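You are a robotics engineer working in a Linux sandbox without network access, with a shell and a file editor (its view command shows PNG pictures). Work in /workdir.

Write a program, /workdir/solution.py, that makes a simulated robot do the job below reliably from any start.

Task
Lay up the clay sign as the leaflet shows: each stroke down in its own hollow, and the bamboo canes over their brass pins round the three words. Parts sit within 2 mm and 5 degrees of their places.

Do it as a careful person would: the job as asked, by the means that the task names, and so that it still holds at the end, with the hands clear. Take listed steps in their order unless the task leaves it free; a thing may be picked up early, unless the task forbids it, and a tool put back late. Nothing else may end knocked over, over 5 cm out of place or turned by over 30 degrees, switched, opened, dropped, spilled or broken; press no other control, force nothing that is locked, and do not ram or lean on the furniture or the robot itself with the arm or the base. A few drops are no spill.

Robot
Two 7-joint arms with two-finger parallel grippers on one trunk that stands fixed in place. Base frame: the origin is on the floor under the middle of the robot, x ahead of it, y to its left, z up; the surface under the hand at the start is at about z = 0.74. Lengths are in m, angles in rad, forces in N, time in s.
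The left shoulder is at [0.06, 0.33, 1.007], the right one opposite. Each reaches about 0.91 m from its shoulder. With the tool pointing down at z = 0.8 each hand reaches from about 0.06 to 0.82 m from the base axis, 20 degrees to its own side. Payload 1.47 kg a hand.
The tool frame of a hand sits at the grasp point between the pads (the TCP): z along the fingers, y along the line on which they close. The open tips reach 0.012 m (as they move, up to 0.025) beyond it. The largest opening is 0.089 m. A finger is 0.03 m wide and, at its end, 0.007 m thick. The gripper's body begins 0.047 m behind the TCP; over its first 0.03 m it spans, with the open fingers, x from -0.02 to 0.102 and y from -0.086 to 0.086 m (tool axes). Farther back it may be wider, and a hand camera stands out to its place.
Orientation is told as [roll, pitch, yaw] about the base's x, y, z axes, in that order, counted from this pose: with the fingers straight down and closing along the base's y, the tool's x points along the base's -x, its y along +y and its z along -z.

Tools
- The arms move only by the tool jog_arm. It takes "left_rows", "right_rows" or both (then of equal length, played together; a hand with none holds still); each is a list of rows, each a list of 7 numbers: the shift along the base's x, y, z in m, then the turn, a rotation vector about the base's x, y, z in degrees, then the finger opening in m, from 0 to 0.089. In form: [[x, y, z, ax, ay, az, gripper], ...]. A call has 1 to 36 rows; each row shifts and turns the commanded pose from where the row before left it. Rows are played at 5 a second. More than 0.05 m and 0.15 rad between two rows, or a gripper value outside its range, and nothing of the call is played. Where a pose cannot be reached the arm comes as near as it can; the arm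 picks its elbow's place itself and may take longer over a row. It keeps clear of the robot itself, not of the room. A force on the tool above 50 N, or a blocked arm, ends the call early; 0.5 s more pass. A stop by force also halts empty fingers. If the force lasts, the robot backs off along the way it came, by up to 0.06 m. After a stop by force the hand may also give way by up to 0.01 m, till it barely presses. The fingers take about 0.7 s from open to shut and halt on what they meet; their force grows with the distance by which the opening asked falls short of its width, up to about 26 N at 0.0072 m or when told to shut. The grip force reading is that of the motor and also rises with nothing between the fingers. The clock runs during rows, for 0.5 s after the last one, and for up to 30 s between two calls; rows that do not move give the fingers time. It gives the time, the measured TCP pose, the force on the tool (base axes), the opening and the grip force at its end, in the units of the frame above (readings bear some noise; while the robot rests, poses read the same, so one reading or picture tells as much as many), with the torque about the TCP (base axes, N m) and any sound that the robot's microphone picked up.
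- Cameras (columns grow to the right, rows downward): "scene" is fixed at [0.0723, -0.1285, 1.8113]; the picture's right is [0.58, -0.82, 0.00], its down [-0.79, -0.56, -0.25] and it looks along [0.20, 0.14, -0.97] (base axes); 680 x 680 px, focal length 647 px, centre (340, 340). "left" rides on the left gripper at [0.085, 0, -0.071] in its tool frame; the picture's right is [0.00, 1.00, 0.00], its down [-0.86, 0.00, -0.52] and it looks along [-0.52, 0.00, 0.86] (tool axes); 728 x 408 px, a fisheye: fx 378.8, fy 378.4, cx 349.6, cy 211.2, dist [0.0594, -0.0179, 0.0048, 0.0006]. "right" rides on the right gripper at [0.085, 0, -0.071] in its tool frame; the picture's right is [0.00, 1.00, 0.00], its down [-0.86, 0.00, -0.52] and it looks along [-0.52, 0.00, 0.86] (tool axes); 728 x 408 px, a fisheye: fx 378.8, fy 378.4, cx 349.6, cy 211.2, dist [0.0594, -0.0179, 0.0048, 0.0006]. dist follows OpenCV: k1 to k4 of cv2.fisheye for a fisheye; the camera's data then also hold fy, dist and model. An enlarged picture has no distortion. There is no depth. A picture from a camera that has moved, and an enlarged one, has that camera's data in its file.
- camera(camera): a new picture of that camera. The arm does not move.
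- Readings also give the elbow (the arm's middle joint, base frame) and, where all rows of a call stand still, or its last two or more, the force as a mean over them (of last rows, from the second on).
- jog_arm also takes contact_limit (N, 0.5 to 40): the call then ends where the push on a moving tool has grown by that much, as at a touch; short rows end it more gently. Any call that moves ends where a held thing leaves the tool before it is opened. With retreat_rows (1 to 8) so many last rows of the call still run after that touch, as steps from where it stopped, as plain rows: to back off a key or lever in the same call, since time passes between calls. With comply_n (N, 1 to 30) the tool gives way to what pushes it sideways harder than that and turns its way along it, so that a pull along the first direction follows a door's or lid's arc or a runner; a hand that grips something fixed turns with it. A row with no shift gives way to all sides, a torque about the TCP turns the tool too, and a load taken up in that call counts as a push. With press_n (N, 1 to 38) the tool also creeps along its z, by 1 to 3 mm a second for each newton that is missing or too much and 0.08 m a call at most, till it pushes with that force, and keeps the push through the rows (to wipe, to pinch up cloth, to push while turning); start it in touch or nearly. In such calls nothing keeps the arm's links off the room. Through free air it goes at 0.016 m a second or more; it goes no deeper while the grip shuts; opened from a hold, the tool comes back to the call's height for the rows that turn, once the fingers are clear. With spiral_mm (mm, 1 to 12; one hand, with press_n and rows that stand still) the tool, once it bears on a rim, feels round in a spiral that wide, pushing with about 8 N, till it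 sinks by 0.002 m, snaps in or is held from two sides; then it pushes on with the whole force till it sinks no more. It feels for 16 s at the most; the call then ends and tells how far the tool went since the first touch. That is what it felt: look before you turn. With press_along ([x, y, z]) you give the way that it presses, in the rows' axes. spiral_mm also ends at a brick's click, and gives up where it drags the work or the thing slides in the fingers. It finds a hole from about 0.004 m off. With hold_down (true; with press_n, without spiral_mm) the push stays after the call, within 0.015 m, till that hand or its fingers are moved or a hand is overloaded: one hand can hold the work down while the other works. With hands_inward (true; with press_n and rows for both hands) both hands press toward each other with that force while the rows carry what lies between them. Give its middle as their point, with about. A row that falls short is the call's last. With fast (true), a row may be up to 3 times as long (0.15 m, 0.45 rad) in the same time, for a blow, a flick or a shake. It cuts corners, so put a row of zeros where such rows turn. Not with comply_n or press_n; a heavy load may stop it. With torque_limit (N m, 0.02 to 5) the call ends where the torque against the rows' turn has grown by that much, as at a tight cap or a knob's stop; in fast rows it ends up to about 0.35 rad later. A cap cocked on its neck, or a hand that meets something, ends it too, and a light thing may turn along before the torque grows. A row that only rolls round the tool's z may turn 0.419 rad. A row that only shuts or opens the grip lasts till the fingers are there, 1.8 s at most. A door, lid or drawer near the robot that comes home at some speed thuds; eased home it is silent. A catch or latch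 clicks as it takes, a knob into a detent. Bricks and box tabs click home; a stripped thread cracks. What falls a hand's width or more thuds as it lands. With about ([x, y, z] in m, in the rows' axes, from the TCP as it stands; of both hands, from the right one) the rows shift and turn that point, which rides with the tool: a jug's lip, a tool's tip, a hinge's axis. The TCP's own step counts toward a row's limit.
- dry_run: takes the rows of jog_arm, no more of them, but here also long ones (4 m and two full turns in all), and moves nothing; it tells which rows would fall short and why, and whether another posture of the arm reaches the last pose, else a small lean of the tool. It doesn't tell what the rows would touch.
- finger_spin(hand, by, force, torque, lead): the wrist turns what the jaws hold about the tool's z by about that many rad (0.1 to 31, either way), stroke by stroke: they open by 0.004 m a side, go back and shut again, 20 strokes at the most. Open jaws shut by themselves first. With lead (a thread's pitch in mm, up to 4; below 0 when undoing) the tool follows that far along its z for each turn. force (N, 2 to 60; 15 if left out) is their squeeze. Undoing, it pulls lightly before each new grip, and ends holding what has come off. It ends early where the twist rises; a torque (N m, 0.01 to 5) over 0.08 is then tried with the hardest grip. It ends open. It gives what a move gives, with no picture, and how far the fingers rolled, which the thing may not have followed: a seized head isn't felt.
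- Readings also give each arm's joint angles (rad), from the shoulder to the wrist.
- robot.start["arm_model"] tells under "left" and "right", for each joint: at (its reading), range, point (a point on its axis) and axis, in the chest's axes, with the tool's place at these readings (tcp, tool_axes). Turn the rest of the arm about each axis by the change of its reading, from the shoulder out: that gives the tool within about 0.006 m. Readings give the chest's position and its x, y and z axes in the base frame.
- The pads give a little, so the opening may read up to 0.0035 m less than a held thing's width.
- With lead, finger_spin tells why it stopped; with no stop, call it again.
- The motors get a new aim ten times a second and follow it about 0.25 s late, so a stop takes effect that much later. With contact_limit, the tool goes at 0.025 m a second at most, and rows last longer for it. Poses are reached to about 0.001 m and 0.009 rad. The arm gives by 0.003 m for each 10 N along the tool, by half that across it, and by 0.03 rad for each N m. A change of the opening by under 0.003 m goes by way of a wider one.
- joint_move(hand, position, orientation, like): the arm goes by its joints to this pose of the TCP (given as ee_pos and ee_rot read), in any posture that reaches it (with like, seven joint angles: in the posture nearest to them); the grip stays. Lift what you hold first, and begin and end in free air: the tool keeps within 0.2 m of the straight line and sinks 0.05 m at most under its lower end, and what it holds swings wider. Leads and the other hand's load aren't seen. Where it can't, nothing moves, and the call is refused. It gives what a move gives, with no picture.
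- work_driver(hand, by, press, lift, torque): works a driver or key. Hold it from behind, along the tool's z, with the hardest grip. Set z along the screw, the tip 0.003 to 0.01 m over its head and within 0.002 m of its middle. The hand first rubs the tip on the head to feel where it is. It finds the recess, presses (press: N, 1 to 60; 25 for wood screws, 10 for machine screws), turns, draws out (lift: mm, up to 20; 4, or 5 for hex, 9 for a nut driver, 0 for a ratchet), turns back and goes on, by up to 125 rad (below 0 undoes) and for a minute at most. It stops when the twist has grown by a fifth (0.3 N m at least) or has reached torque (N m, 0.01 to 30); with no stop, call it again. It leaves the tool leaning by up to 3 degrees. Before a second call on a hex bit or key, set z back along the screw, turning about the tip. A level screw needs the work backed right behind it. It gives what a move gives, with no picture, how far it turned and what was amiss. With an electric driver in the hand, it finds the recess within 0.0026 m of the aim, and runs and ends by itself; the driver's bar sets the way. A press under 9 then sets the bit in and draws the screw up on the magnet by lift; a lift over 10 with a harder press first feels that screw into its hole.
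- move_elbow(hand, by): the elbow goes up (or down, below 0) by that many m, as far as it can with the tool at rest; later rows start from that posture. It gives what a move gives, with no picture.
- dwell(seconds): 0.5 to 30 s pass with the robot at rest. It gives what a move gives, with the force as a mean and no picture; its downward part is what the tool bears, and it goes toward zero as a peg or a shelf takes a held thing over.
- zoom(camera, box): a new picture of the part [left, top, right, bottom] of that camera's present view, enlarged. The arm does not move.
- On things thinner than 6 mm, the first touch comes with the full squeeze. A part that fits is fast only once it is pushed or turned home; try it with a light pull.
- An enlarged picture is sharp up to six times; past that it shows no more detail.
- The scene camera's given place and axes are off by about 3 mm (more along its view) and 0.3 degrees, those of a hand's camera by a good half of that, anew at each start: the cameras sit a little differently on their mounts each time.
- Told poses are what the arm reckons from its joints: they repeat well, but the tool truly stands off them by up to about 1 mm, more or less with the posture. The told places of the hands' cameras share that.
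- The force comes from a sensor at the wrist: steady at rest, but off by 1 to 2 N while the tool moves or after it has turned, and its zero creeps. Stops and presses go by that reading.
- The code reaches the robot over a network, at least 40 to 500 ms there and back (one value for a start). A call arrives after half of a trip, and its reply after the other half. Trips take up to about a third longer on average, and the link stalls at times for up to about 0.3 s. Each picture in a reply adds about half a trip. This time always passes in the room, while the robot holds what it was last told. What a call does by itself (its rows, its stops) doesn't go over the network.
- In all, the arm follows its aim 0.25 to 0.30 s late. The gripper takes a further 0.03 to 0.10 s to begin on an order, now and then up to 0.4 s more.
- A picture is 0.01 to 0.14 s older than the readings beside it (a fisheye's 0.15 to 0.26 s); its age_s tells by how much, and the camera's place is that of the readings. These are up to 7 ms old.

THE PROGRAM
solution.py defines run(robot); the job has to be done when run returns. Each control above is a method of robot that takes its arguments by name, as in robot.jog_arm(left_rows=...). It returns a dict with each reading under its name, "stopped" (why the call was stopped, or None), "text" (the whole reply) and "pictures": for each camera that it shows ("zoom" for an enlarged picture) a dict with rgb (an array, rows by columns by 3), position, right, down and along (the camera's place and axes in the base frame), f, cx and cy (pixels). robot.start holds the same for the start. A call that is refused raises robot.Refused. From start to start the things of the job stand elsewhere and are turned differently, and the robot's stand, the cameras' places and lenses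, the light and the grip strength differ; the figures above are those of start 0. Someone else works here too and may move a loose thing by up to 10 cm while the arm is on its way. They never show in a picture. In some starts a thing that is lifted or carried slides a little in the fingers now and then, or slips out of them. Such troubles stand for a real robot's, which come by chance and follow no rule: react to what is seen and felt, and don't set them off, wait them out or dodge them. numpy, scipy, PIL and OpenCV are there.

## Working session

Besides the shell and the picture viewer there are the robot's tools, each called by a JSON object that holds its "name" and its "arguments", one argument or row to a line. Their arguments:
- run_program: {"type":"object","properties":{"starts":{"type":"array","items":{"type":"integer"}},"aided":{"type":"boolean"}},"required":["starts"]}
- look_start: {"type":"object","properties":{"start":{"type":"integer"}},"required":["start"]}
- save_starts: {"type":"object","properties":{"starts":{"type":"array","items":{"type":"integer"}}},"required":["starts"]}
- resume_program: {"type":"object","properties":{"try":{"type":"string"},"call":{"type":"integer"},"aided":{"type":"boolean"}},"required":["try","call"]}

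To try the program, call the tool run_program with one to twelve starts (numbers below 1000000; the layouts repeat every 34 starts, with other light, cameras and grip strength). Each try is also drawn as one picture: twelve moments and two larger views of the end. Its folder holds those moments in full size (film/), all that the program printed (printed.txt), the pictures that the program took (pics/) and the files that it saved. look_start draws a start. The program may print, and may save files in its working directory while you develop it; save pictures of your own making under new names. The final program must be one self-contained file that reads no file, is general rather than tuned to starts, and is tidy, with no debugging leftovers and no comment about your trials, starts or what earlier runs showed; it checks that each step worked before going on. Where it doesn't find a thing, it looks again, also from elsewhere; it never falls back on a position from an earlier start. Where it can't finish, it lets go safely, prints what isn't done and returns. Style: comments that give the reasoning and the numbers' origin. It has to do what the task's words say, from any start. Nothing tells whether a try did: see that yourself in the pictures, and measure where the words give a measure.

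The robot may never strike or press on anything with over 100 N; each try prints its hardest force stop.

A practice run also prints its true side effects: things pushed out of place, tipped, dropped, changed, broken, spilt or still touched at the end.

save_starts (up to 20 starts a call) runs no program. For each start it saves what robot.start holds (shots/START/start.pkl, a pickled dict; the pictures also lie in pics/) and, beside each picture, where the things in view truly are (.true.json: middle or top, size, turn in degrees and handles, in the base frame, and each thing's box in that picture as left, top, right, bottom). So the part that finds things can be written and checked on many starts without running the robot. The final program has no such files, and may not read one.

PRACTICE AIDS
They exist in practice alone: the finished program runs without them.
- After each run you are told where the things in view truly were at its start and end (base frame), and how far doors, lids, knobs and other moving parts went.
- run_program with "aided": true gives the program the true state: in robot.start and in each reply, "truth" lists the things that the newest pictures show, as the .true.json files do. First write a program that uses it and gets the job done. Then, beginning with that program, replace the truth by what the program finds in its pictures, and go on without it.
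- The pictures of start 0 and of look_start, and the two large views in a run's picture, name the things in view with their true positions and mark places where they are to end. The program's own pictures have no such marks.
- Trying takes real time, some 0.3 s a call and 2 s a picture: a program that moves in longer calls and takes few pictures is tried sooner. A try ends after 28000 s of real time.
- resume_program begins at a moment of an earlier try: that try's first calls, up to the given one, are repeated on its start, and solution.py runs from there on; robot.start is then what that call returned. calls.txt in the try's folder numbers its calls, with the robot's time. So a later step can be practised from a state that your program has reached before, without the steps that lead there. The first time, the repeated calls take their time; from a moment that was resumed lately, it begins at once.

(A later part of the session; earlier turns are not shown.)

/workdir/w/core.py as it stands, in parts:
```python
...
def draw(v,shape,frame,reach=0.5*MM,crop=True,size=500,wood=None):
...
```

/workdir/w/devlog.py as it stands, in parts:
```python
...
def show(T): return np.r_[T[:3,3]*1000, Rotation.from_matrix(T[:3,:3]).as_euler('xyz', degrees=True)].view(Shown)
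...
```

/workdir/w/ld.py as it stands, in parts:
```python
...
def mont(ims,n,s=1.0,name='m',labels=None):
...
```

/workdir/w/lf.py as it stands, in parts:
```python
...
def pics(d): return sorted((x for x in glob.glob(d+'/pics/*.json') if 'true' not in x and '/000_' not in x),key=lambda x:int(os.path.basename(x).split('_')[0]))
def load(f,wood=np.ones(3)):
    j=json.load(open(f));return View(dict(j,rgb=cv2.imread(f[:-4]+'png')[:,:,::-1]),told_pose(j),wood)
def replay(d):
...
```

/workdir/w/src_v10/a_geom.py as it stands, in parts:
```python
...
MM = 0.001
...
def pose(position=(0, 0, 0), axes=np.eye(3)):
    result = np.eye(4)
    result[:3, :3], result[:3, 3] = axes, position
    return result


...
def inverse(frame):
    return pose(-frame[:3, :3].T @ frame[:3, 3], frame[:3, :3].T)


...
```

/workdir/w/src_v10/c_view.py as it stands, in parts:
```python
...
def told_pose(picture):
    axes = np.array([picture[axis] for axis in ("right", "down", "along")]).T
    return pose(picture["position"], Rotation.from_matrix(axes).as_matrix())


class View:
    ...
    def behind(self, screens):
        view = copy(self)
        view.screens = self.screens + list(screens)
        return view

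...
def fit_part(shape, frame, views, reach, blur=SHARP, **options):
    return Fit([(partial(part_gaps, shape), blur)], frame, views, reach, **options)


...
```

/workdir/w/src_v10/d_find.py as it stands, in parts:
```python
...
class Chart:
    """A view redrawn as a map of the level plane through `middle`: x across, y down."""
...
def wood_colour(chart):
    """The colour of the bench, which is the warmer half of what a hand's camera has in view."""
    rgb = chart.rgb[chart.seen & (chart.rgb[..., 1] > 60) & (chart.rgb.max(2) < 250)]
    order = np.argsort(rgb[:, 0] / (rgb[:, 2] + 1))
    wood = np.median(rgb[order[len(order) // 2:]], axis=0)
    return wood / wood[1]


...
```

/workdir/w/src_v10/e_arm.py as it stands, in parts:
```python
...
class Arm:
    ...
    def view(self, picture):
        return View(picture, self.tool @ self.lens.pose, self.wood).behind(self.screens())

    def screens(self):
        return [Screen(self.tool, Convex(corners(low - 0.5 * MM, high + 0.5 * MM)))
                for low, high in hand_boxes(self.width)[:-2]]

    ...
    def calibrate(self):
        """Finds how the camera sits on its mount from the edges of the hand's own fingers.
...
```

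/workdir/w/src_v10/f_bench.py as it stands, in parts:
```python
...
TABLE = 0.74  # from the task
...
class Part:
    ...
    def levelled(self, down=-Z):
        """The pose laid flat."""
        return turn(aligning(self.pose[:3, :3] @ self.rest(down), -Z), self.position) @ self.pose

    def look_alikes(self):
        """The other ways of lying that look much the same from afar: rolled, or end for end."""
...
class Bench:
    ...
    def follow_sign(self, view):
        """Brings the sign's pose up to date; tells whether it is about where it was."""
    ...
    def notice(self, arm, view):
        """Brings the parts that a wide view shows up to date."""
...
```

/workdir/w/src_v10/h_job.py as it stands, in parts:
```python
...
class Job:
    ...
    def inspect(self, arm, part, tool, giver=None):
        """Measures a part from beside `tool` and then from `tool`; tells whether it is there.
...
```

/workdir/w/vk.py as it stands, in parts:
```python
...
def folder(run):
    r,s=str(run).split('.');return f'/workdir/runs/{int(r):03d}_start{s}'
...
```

View /workdir/w/m.png

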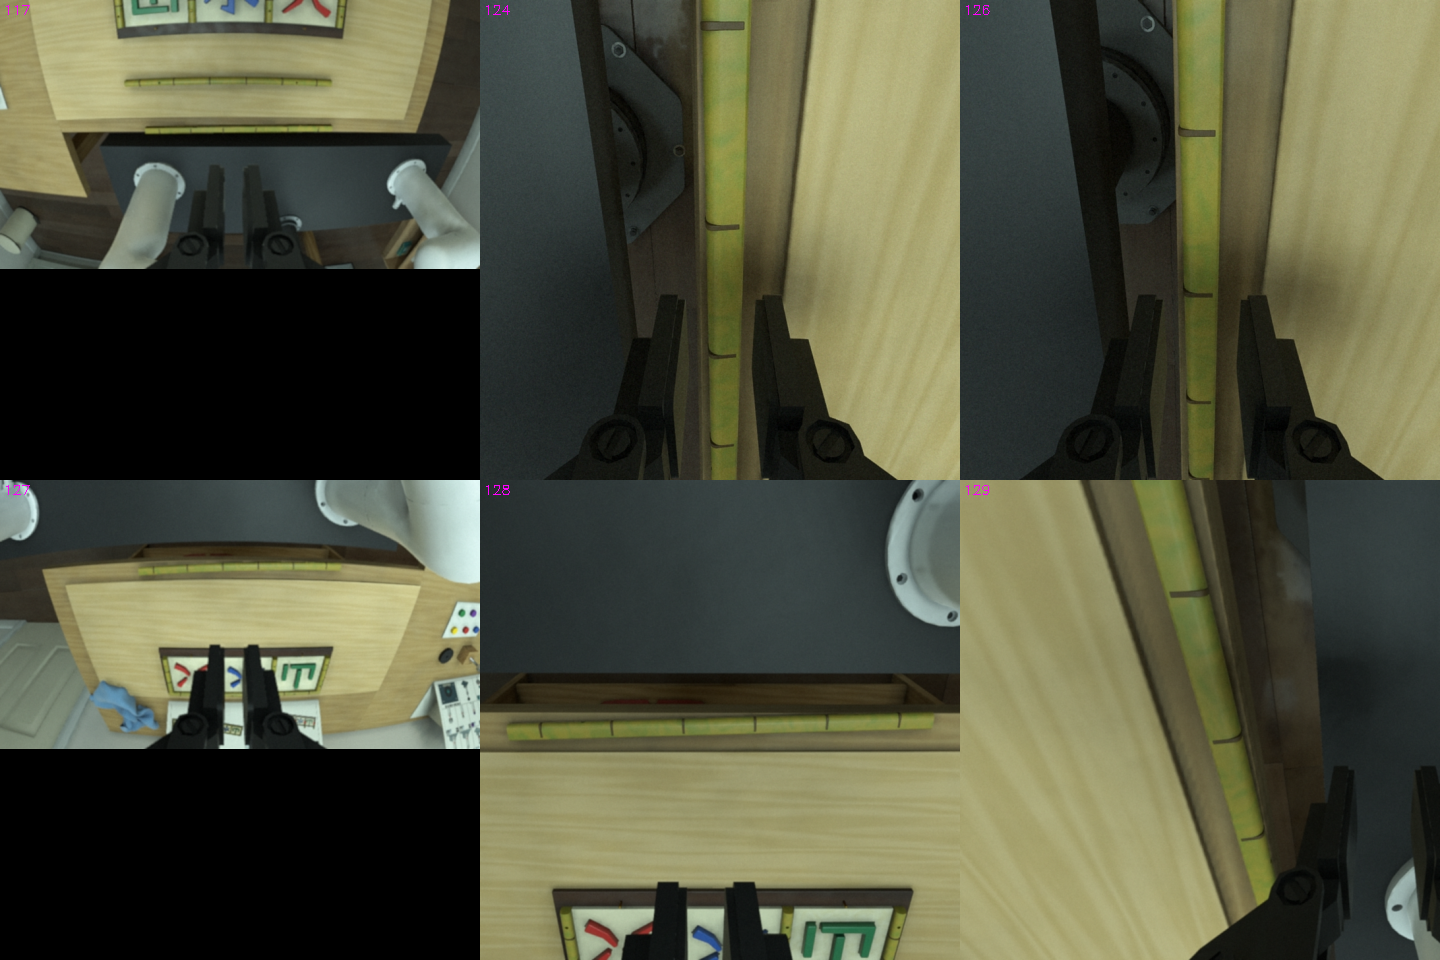

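```bash
cd /workdir/w; export OMP_NUM_THREADS=1 OPENBLAS_NUM_THREADS=1; sed -n '/^def peak_offset/,/^def sighted/p;/^class Fit/,/^def fit_sign/p' src/c_view.py; cat > rp.py <<'E'
"""Replays an unlogged try's pictures from index i through the real classes."""
from lf import *
core.log=lambda *a:print(' ',*a)
S=pickle.load(open('/workdir/shots/1/start.pkl','rb'))
class Replay(Arm):
    def __init__(s,run,side='left'):
        super().__init__(None,side,dict(S));s.F=pics(folder(run));s.told=s.lens.pose.copy()
        W=[i for i,f in enumerate(s.F) if 'zoom' not in f];k=side=='right'
        s.wood=wood_colour(Chart(load(s.F[W[k]]),np.array([.5,0,TABLE]),.4,4*MM))
        s.readings[side+'_gripper_width']=.04;s.i=W[k]+1;s.grip=s.move=lambda *a,**k:None
        L=core.log;core.log=lambda *a:None;s.calibrate();core.log=L
    def at(s,i,width=None):
        if width: s.readings[s.side+'_gripper_width']=width
        j=json.load(open(s.F[i]));s.tool=told_pose(j)@inverse(s.told);s.i=i+1
        return s.view(dict(j,rgb=cv2.imread(s.F[i][:-4]+'png')[:,:,::-1]))
    def zoom(s,*a): return s.at(s.i)
E
cat > t90.py <<'E'
from rp import *
run='45.499983';b,_=replay(folder(run));b.laid=b.goals[:-1];a=Replay(run)
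for i in (127,131,132):
    b.loose=[];v=a.at(i,.01);b.follow_sign(v);print(i);b.notice(a,v);print([show(p.pose) for p in b.loose])
    if i==127: part=b.loose[0]
job=Job.__new__(Job);job.bench=b;b.loose=[part];job.travel=job.aside=lambda *a:None;a.at(128,.022)
job.inspect(a,part,None)
E
python t90.py
```

```text
def peak_offset(offsets, values, near, span):
    """The offset of each row's highest value within `span` samples of `near`."""
    rows, columns = np.arange(len(values)), np.arange(values.shape[1])
    best = np.where(abs(columns - near[:, None]) <= span, values, -np.inf).argmax(1)
    best = np.clip(best, 1, values.shape[1] - 2)
    before, top, after = (values[rows, best + shift] for shift in (-1, 0, 1))
    between = 0.5 * (after - before) / np.maximum(2 * top - before - after, 1e-6)
    return offsets[rows, best] + np.clip(between, -1, 1) * (offsets[:, 1] - offsets[:, 0])


def falling(values):
    return -gaussian_filter1d(values, 1.2, axis=1, order=1, mode="nearest")


def colour_gaps(view, points, normals, colour, reach):
    """How far out along each normal the colour ends; NaN where it doesn't within reach."""
    if not len(points):
        return np.zeros(0)
    offsets, rgb, valid = view.profiles(points, normals, reach)
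    inside = gaussian_filter1d(colour_score(rgb, colour), 1, axis=1) > 0
    leaves = inside[:, :-1] & ~inside[:, 1:] & valid[:, :-1] & np.roll(valid, -2, 1)[:, :-1]
    nearest = np.where(leaves, abs(offsets[:, :-1]), np.inf).argmin(1)
    gaps = peak_offset(offsets, falling(rgb @ CONTRAST[colour]), nearest, 3)
    return np.where(leaves.any(1), gaps, np.nan)


def dark_gaps(view, points, normals, reach):
    """How far out along each normal it gets darker, which profiles are whole, and the
    colours on both sides. Where a rim's wall shows there are two steps; the rim is the first.
    """
    if not len(points):
        return np.zeros(0), np.zeros(0, bool), np.zeros((2, 0, 3))
    offsets, rgb, valid = view.profiles(points, normals, reach)
    drop = falling(rgb.mean(2))
    strong = (drop > 0.5 * drop.max(1, keepdims=True)) & (drop >= np.roll(drop, -1, 1))
    first = strong.argmax(1)
    sides = rgb[np.arange(len(first)), np.clip([first - 6, first + 6], 0, 40)]
    good = (first > 1) & (first < 39) & (sides[1].mean(1) < 0.88 * sides[0].mean(1))
    return np.where(good, peak_offset(offsets, drop, first, 1), np.nan), valid.all(1), sides


def outline_gaps(shape, frame, view, reach):
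    """A shape's outline points and normals, and how far out the picture has each.

    A flank seen at under 25 degrees may mirror the ground instead of showing
    its colour, so there the colour may end at its foot or at its top.
    """
    eye = carry(inverse(frame), view.eye)
    points, normals = shape.outline(eye)
    up = np.sign(eye[2]) * Z
    facing = (unit(eye - points) * unit(normals * (1, 1, 0))).sum(1)
    grazed = (normals @ up < -0.005) & (facing < np.sin(25 * DEG))
    tops = carry(frame, points + shape.flank * grazed[:, None] * up)
    points, normals = carry(frame, points), normals @ frame[:3, :3].T
    seen = view.shows(points)
    points, tops, normals = points[seen], tops[seen], normals[seen]
    gaps, top_gaps = (colour_gaps(view, at, normals, shape.colour, reach) for at in (points, tops))
    higher = np.isnan(gaps) | (abs(top_gaps) < abs(gaps))
    return np.where(higher[:, None], tops, points), normals, np.where(higher, top_gaps, gaps)


def ring_gaps(shape, frame, view, reach):
    """The same for the edges of a cane's dark rings, which fix it lengthwise.

    A ring is 1.5 mm wide and stands 0.5 mm proud, so it hides its far foot.
    """
    eye = carry(inverse(frame), view.eye)
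    middles, outward = np.tile(shape.rings, (2, 1)), np.tile(shape.ring_normals, (2, 1))
    inward = np.repeat([X, -X], len(shape.rings), axis=0)
    sight = unit(middles - eye)
    far_side = sight[:, :1] * inward[:, :1] < 0
    points = middles - 0.75 * MM * inward + 0.5 * MM * outward * far_side
    normals = unit(np.cross(np.cross(inward, outward), sight)) @ frame[:3, :3].T
    points = carry(frame, points)
    seen = view.shows(points) & ((sight * outward).sum(1) < -0.35)
    return points[seen], normals[seen], colour_gaps(view, points[seen], normals[seen],
                                                    shape.colour, reach)


def sighted(edges, frame, view):
class Fit:
    """A pose brought to agree with the edges in some views.

    Each kind of edge is a pair: gaps_of(frame, view, reach) measures it, and it is
    good to a third of a pixel and to a blur. The search narrows from `reach` to half
    a millimetre. `spread` (m, rad; along and about `axes`) is how far the pose may be
    from `prior`, and `slack` how far the earlier cameras may be off the last.
    """

    def __init__(self, kinds, prior, views, reach, spread, slack=0.0, axes=np.eye(3)):
        frame, shifts = prior, np.zeros((len(views), 3))
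        weights = np.diag(np.r_[np.broadcast_to(spread[0], 3), np.broadcast_to(spread[1], 3),
                                [slack] * (shifts.size - 3), [0] * 3, 0.06 * MM].clip(1e-6) ** -2)
        both = np.kron(np.eye(2), axes)
        weights[:6, :6] = both @ weights[:6, :6] @ both.T
        reaches = [reach]
        while reaches[-1] > 0.5 * MM:
            reaches.append(max(0.65 * reaches[-1], 0.5 * MM))
        for reach in [reach] + reaches + reaches[-1:]:
            rows, gaps, grain = [], [], []
            for (index, view), (gaps_of, blur) in product(enumerate(views), kinds):
                shifted = pose(shifts[index]) @ frame
                points, normals, gap = gaps_of(shifted, view, reach)
                row = np.zeros((len(gap), len(weights)))
                row[:, :6] = np.c_[normals, np.cross(points - shifted[:3, 3], normals)]
                row[:, 6 + 3 * index:9 + 3 * index] = normals
                row[:, -1] = 1  # all edges may seem a little too far out or in
                rows.append(row)
                gaps.append(gap)
                grain.append(blur + 0.3 * length(points - view.eye) / view.focal[0])
            rows, gaps, grain = np.vstack(rows), np.concatenate(gaps), np.concatenate(grain)
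            off = np.r_[frame[:3, 3] - prior[:3, 3], turn_between(prior, frame), shifts.ravel(), 0]
            step = self.solve(rows, gaps, grain, (reach - 0.5 * MM) / 3, weights, off)
            frame = pose(step[:3]) @ turn(step[3:6], frame[:3, 3]) @ frame
            shifts += step[6:-1].reshape(-1, 3)
        misses = np.nan_to_num(abs(gaps - rows @ step) / grain, nan=np.inf)
        self.pose = frame
        self.swell = step[-1]  # DEV
        self.count = len(gaps)
        self.agreement = np.mean(misses < 3) if self.count >= 12 else 0.0
        self.misfit = np.mean(np.minimum(misses, 6) ** 2) if self.count >= 12 else 36.0

    @staticmethod
    def solve(rows, gaps, grain, tolerance, weights, off):
        """One robust least-squares step. Some eight neighbouring points err alike."""
        found = np.isfinite(gaps)
        rows, gaps, grain = rows[found], gaps[found], grain[found]
        step = np.zeros(len(weights))
        for widen in (6, 3, 1.5, 1):
            miss = (gaps - rows @ step) / (widen * (2 * grain + tolerance))
            trust = 1 / (8 * (grain + tolerance / 4) ** 2 * (1 + miss ** 2) ** 2)
            step = np.linalg.solve(rows.T * trust @ rows + weights,
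                                   rows.T @ (trust * gaps) - weights @ off)
        return step


def fit_part(shape, frame, views, reach, blur=SHARP, **options):
    return Fit([(partial(part_gaps, shape), blur)], frame, views, reach, **options)


def fit_sign(frame, laid, view, reach, **options):
  sign [476.41 159.21 755.02   0.    -0.   -90.27]
  leaflet [ 117.   -210.77  210.73]
127
[array([209.93, 137.98, 750.59,  30.66,   0.26,  91.6 ])]
131
[]
132
  doubt bamboo [207.52 145.08 752.02] (1.52, 'long cane', 0.68, 90) (1.49, 'long cane', 0.65, 82) #0
  doubt bamboo [182.77 501.33 752.02] (0.78, 'short cane', 0.29, 2) #0
[]
  inspect 0.81 free 6.8/41.8 flat 17.6 by 3  [211.38 138.81 747.82  41.8    0.03  91.7 ]  #0
```

```bash
cd /workdir/w; export OMP_NUM_THREADS=1 OPENBLAS_NUM_THREADS=1; cat >> t90.py <<'E'
V=[a.at(i,.022).behind(b.screens(part)) for i in (129,130)]
for fr in [part.pose,part.levelled()]+part.look_alikes():
    f=fit_part(part.shape,fr,V,8*MM,part.shape.blur,slack=.3*MM,spread=(.01,.1));g=fit_part(part.shape,Part(part.shape,f.pose).levelled(),V,1.5*MM,part.shape.blur,slack=.3*MM,spread=(.01,(0,0,.1)))
    h=fit_part(part.shape,Part(part.shape,fr).levelled(),V,8*MM,part.shape.blur,slack=.3*MM,spread=(.01,(0,0,.1)))
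    print(*[f'{show(x.pose).round(0)} {x.agreement:.2f} {x.misfit:.1f} |' for x in (f,g,h)])
mont([draw(v,part.shape,part.pose,size=640) for v in V],2)
E
python t90.py | tail -5
```

```text
  inspect 0.81 free 6.8/41.8 flat 17.6 by 3  [211.38 138.81 747.82  41.8    0.03  91.7 ]  #0
[211. 139. 748.  44.  -0.  92.] 0.80 7.1 | [210. 138. 752.   0.  -0.  92.] 0.47 17.6 | [210. 138. 752.   0.  -0.  92.] 0.47 17.3 |
[210. 138. 751.  17.  -0.  92.] 0.66 12.2 | [210. 138. 752.   0.  -0.  92.] 0.49 17.4 | [210. 138. 752.   0.  -0.  92.] 0.47 17.3 |
[211. 139. 748.  97.   0.  92.] 0.84 5.4 | [211. 139. 747.  90.   0.  92.] 0.77 6.9 | [211. 139. 747.  90.   0.  92.] 0.77 6.9 |
[210. 139. 747. -85.   0.  92.] 0.86 5.3 | [210. 139. 747. -90.   0.  92.] 0.86 4.9 | [210. 139. 747. -90.   0.  92.] 0.87 4.9 |
```

```bash
cd /workdir/w; wc -l src/*; cat src/f_bench.py
```

```text
   152 src/a_geom.py
   190 src/b_model.py
   296 src/c_view.py
   135 src/d_find.py
   254 src/e_arm.py
   287 src/f_bench.py
   316 src/g_plan.py
   500 src/h_job.py
  2130 total

# ---------------------------------------------------------------------------
# What is known about the bench
# ---------------------------------------------------------------------------

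TABLE = 0.74  # from the task
BOARD_THICK = 6 * MM  # the work board; parts lie on it, beside it and across its edge
BOARD_HALF, BOARD_MIDDLE = (0.405, 0.178), (0, -0.068)  # in the sign's frame, give or take 30 mm


class Part:
    def __init__(self, shape, frame):
        self.shape, self.pose = shape, frame

    @property
    def position(self):
        return self.pose[:3, 3]

    @property
    def points(self):
        return carry(self.pose, self.shape.skin)

    def rest(self, down=-Z):
        """Which of the shape's resting directions points most nearly down."""
        return max(self.shape.rests, key=lambda rest: self.pose[:3, :3] @ rest @ down)

    @property
    def tilt(self):
        return angle(self.pose[:3, :3] @ self.rest(), -Z)

    @property
    def upright(self):
        return self.rest()[2] == -1

    def face_up(self, rolled):
        """Takes the face-up one of look-alike poses; on its side, it faces the way it rolled."""
        up = Z + 0.5 * unit(rolled)
        self.pose = max((self.pose @ twin for twin in self.shape.twins),
                        key=lambda frame: round(frame[:3, 2] @ up, 3))

    def levelled(self, down=-Z):
        """The pose laid flat."""
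        return turn(aligning(self.pose[:3, :3] @ self.rest(down), -Z), self.position) @ self.pose

    def look_alikes(self):
        """The other ways of lying that look much the same from afar: rolled, or end for end."""
        middle, found = (self.points.min(0) + self.points.max(0)) / 2, [self.levelled()]
        for yaw, roll in product((0, np.pi), QUARTERS):
            other = Part(self.shape,
                         turn(yaw * Z, middle) @ found[0] @ turn(roll * self.shape.chord))
            if (other.tilt < 50 * DEG and not (yaw and other.rest()[2])
                    and all(self.shape.apart(other.levelled(), frame)[1] > 0.5 for frame in found)):
                found.append(other.levelled())
        return found[1:]


class Leaflet:
    """The leaflet's stand, by the x of its front and the y of its sides.

    The sheet leans back by 30 degrees up to 0.27 m. Its foot is 0.19 m deep and
    may touch the wall, and its prop stands 0.07 m in from the sides.
    """

    def __init__(self, front, right, left):
        def solid(section, margin):
            return Convex(np.array([(front + back, side, TABLE + up) for back, up in section
                                    for side in (right + margin, left - margin)]))

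        self.front, self.middle = front, (right + left) / 2
        whole = [(0, 0), (0.15, 0.27), (0.19, 0.27), (0.19, 0)]
        self.screen = Screen(pose(), solid(whole, 0))
        sheet = solid([(0, 0), (0.15, 0.27), (0.165, 0.27), (0.015, 0)], 0)
        wall = solid(list(product((0.19, 1), (-1, 2))), -2)
        self.solids = [sheet, solid(whole, 0.06), wall]

    def clearance(self, points):
        near = points[points[:, 0] > self.front - 0.05]
        return min(solid.clearance(near) for solid in self.solids)


class Bench:
    def __init__(self):
        self.sign = None
        self.loose = []  # parts posed in the base frame
        self.goals = [Part(shape, home) for shape in SHAPES for home in shape.homes]
        self.laid = []   # those of the goals, posed in the sign's frame, that are reached
        self.snags = []  # poses of the tool that the fingers couldn't get to
        self.spread = np.zeros((0, 3))  # wherever something has lain, there is bench
        self.leaflet = Leaflet(0.45, -1, 1)  # till it is seen: anywhere beyond the hands

    @property
    def board(self):
        """The height of the work board that the sign lies on."""
        return TABLE + BOARD_THICK if self.sign is None else self.sign[2, 3] - SIGN_BASE

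    def outward(self, part):
        """Roughly the way off the board from a part: over the nearest edge, or between two."""
        offset = carry(inverse(self.sign), part.position)[:2] - BOARD_MIDDLE
        nearness = np.exp((abs(offset) - BOARD_HALF) / (30 * MM))
        return self.sign[:3, :2] @ unit(np.copysign(nearness, offset))

    def downhill(self, part):
        """The way that a part would have toppled: on the sign out of its place, else outward."""
        if not self.on_sign(part.position):
            return self.outward(part)
        ways = [(part.pose - self.sign @ home)[:3, 3] * (1, 1, 0) for home in part.shape.homes]
        return unit(min(ways, key=length))

    def parts(self):
        return self.loose + [Part(part.shape, self.sign @ part.pose) for part in self.laid]

    def lacks(self, shape):
        return sum(part.shape is shape for part in self.loose + self.laid) < len(shape.homes)

    def on_sign(self, points):
        return (abs(carry(inverse(self.sign), points)[..., :2]) < SIGN_HALF).all(-1)

    def accept(self, part):
        """Counts a loose part as laid if it is in its place."""
        shape, local = part.shape, inverse(self.sign) @ part.pose
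        for goal, twin in product(self.goals, shape.twins):
            gaps = length(carry(local @ twin, shape.marks) - carry(goal.pose, shape.marks))
            if (goal.shape is shape and goal not in self.laid and gaps.max() < shape.leeway
                    and abs(turn_between(goal.pose, local @ twin)[2]) < ASKEW):
                self.laid.append(goal)
                return True
        return False

    def doubt(self, goal):
        """Counts the part in a place as loose again, which earns it a closer look."""
        self.laid = [part for part in self.laid if part is not goal]
        self.loose.append(Part(goal.shape, self.sign @ goal.pose))

    def obstacles(self, near, without=None, tiles=True):
        """Points on everything low that the fingers could meet about a part."""
        fixed = [at_height(PINS, z) for z in (TILE_TOP, PIN_TOP)]
        if tiles:
            fixed += [RIMS[0], at_height(along_outline(rectangle(SIGN_HALF), 3 * MM)[0], 0)]
        points = np.vstack([carry(self.sign, np.vstack(fixed))]
                           + [part.points for part in self.parts() if part is not without])
        return points[KDTree(near.points).query(points)[0] < 45 * MM]

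    def screens(self, subject):
        """What can spoil a part's outline: what hides it, and its own colour behind it.

        If it lies low, the board may come right up to it.
        """
        x, y, _ = self.outward(subject)
        edge = pose((*subject.position[:2], self.board)) @ turn(np.arctan2(y, x) * Z)
        screens = [self.leaflet.screen, Screen(self.sign, TILES),
                   Screen(edge, prism(rectangle(0.2, (-0.2, 0)), -0.02, -1 * MM))]
        near = KDTree(subject.points)
        for part in self.parts():
            if (near.query(part.points)[0].min() < 0.08
                    and length(part.position - subject.position) > 4 * MM):
                depth = np.inf if part.shape.colour == subject.shape.colour else 1
                screens += [Screen(part.pose, shell, depth) for shell in part.shape.shells]
        return screens

    def follow_neighbours(self, subject, views):
        """Measures anew, in close views of a part, the loose ones that could be in the way."""
        near = KDTree(subject.points)
        for part in self.loose:
            if part is not subject and near.query(part.points)[0].min() < 25 * MM:
                screens = self.screens(part)
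                fit = fit_part(part.shape, part.pose, [view.behind(screens) for view in views],
                               5 * MM, part.shape.blur, spread=(3 * MM, 3 * MM / part.shape.radius))
                log("neighbour", part.shape.name, f"{fit.agreement:.2f}/{fit.count}", ((fit.pose - part.pose)[:3, 3] / MM).view(Shown))  # DEV
                if fit.agreement > 0.75 and fit.count > 40:
                    part.pose = fit.pose

    def follow_sign(self, view):
        """Brings the sign's pose up to date; tells whether it is about where it was."""
        height = 1 * MM if view.eye[2] < TABLE + 0.25 else 0  # far views misjudge it
        for parts in (self.laid, []):  # the parts may have come off
            fit = fit_sign(self.sign, parts, view, 4 * MM,
                           spread=((3 * MM, 3 * MM, height), (0, 0, 0.02)))
            self.last = fit  # DEV
            if parts is not self.laid: log("BARE FIT", fit.agreement, fit.count)  # DEV
            if fit.agreement > 0.7 and fit.count > 20:
                self.sign = fit.pose
                return True
        return False

    def locate_sign(self, view):
        """The same, wherever in the view it is."""
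        level = self.board + SIGN_BASE
        found = search_sign(view, np.array([0.5, 0, level + TILE_TOP]), self.laid)
        if found is not None:
            flat = turn(aligning(found[:3, 2], Z), found[:3, 3]) @ found
            self.sign = flat if self.sign is None else view.nearer(flat, level - flat[2, 3])
            log("sign", show(self.sign))  # DEV
        return found is not None

    def measure_leaflet(self, view):
        """Finds the leaflet behind the sign; it may be wherever no bare wood shows."""
        x, y, _ = self.sign[:3, 3]
        front, right, left = x + SIGN_HALF[1], y - 0.3, y + 0.3
        chart = Chart(view, np.array([front + 0.06, y, TABLE]), (0.06, 0.3), 2 * MM)
        white = (colour_score(chart.rgb, "white") > 0) & chart.seen
        across = np.flatnonzero(white.sum(0) > 0.4 * np.maximum(chart.seen.sum(0), 100))
        if len(across) > 8:
            possible = (white | ~chart.seen)[:, across[4:9]].mean(1) > 0.5
            bare = np.flatnonzero(np.convolve(possible, np.ones(5), "same") == 0)
            middle = len(possible) // 2
            ends = (bare[bare < middle].max(initial=-2) + 2,
                    bare[bare > middle].min(initial=2 * middle + 2) - 2)
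            front = chart.place((across[0] - 2, 0))[0]
            # Where its width is taken, the sheet has risen by 15 mm.
            right, left = (view.nearer(pose(chart.place((across[6], end))), 15 * MM)[1, 3]
                           for end in ends)
        self.leaflet = Leaflet(front, right, left)
        log("leaflet", (np.array([front, right, left]) - (x, y, y)) / MM)  # DEV

    def unexplained(self, chart, colour):
        """The patches of a colour that no known part accounts for, the chart's middle first."""
        mask = chart.coloured(colour)
        for part in self.parts():
            if part.shape.colour == colour:
                shadow = fill(chart.shadow(part.shape, part.pose), mask.shape)
                mask &= cv2.dilate(shadow, chart.disc(3 * MM)) == 0
        mask = cv2.morphologyEx(np.uint8(mask), cv2.MORPH_OPEN, chart.disc(1.5 * MM))
        _, labels, stats, middles = cv2.connectedComponentsWithStats(mask)
        thick = labels[cv2.erode(mask, chart.disc(18 * MM)) > 0]  # like a cloth, unlike a part
        order = np.argsort(length(middles - np.array(mask.shape[::-1]) / 2))
        return [labels == label for label in order if label and label not in thick
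                and stats[label, cv2.CC_STAT_AREA] * chart.step ** 2 > 90 * MM ** 2]

    def forget_missing(self, chart):
        """Drops the loose parts whose colour isn't about where it should be."""
        near = {colour: cv2.dilate(np.uint8(chart.coloured(colour)), chart.disc(4 * MM))
                for colour in COLOURS}
        for part in list(self.loose):
            shadow = fill(chart.shadow(part.shape, part.pose), chart.seen.shape) > 0
            seen = shadow & chart.seen
            if seen.sum() > 0.7 * shadow.sum() and near[part.shape.colour][seen].mean() < 0.5:
                log("forgets", part.shape.name, show(part.pose))  # DEV
                self.loose.remove(part)

    def recognise(self, view, points, colour):
        """The part that makes the patch of colour at the points, if any shape fits it."""
        middle = (points.min(0) + points.max(0)) / 2
        if self.on_sign(middle):  # it lies higher, so it is nearer along the line of sight
            middle += (view.eye - middle) * (SIGN_BASE + TILE_TOP) / (view.eye - middle)[2]
        half = length(np.ptp(points, axis=0)) / 2 + 0.03
        chart = Chart(view, middle, half, max(0.7 * MM, half / 170))
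        patches = self.unexplained(chart, colour)
        if not patches:
            return None
        best, best_score = None, 1.55  # right shapes get 1.7 or more; buttons and print less
        blank = chart.seen & ~chart.coloured(colour)
        scores = []  # DEV
        for shape, frame in guesses(chart, patches[0], colour)[:6]:
            fit = fit_part(shape, frame, [view], 3 * MM, spread=((0.02, 0.02, 5 * MM), 0.15))
            shadow = fill(chart.shadow(shape, fit.pose), blank.shape) > 0
            overlap = (shadow & patches[0]).sum() / (patches[0] | shadow & blank).sum()
            # One view tells the distance badly, but the part must rest on something.
            foot = carry(fit.pose, shape.points)[:, 2].min() - self.board
            rest = np.clip(foot, -BOARD_THICK, self.on_sign(middle) * (SIGN_BASE + PART_HEIGHT))
            part = Part(shape, view.nearer(fit.pose, rest - foot))
            part.face_up(self.downhill(part))
            # From afar a bar on its side looks much like an upright one, which is likelier.
            score = fit.agreement + overlap + 0.1 * part.upright
            scores.append((round(score, 2), shape.name, round(fit.agreement, 2), round(angle(part.pose[:3, 2], Z) / DEG)))  # DEV
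            if score > best_score:
                best, best_score = part, score
        keep("recognise", best, [view], points=points, colour=colour)  # DEV
        if best_score < 1.75: log("doubt", colour, middle / MM, *sorted(scores)[::-1][:2], picture_number())  # DEV
        return best

    def notice(self, arm, view):
        """Brings the parts that a wide view shows up to date."""
        view = view.behind([self.leaflet.screen])
        chart = Chart(view, np.r_[self.sign[:2, 3], self.board + 5 * MM], (0.45, 0.65), 1.5 * MM)
        self.forget_missing(chart)
        unseen = cv2.dilate(np.uint8(~chart.seen), chart.disc(3 * MM)) > 0
        for colour in COLOURS:
            for patch in self.unexplained(chart, colour):
                wanted = [shape for shape in SHAPES if shape.colour == colour and self.lacks(shape)]
                points = np.array([chart.place(cell[::-1]) for cell in np.argwhere(patch)])
                steep = angle(view.eye - points.mean(0), Z) < 45 * DEG
                if wanted and steep and not (patch & unseen).any():
                    part = self.recognise(arm.zoom(points, 15 * MM), points, colour)
                    if part and part.shape in wanted:
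                        self.loose.append(part)
                        self.spread = np.vstack([self.spread, part.points])
                        log_part("found", part, quiet=True)  # DEV
```

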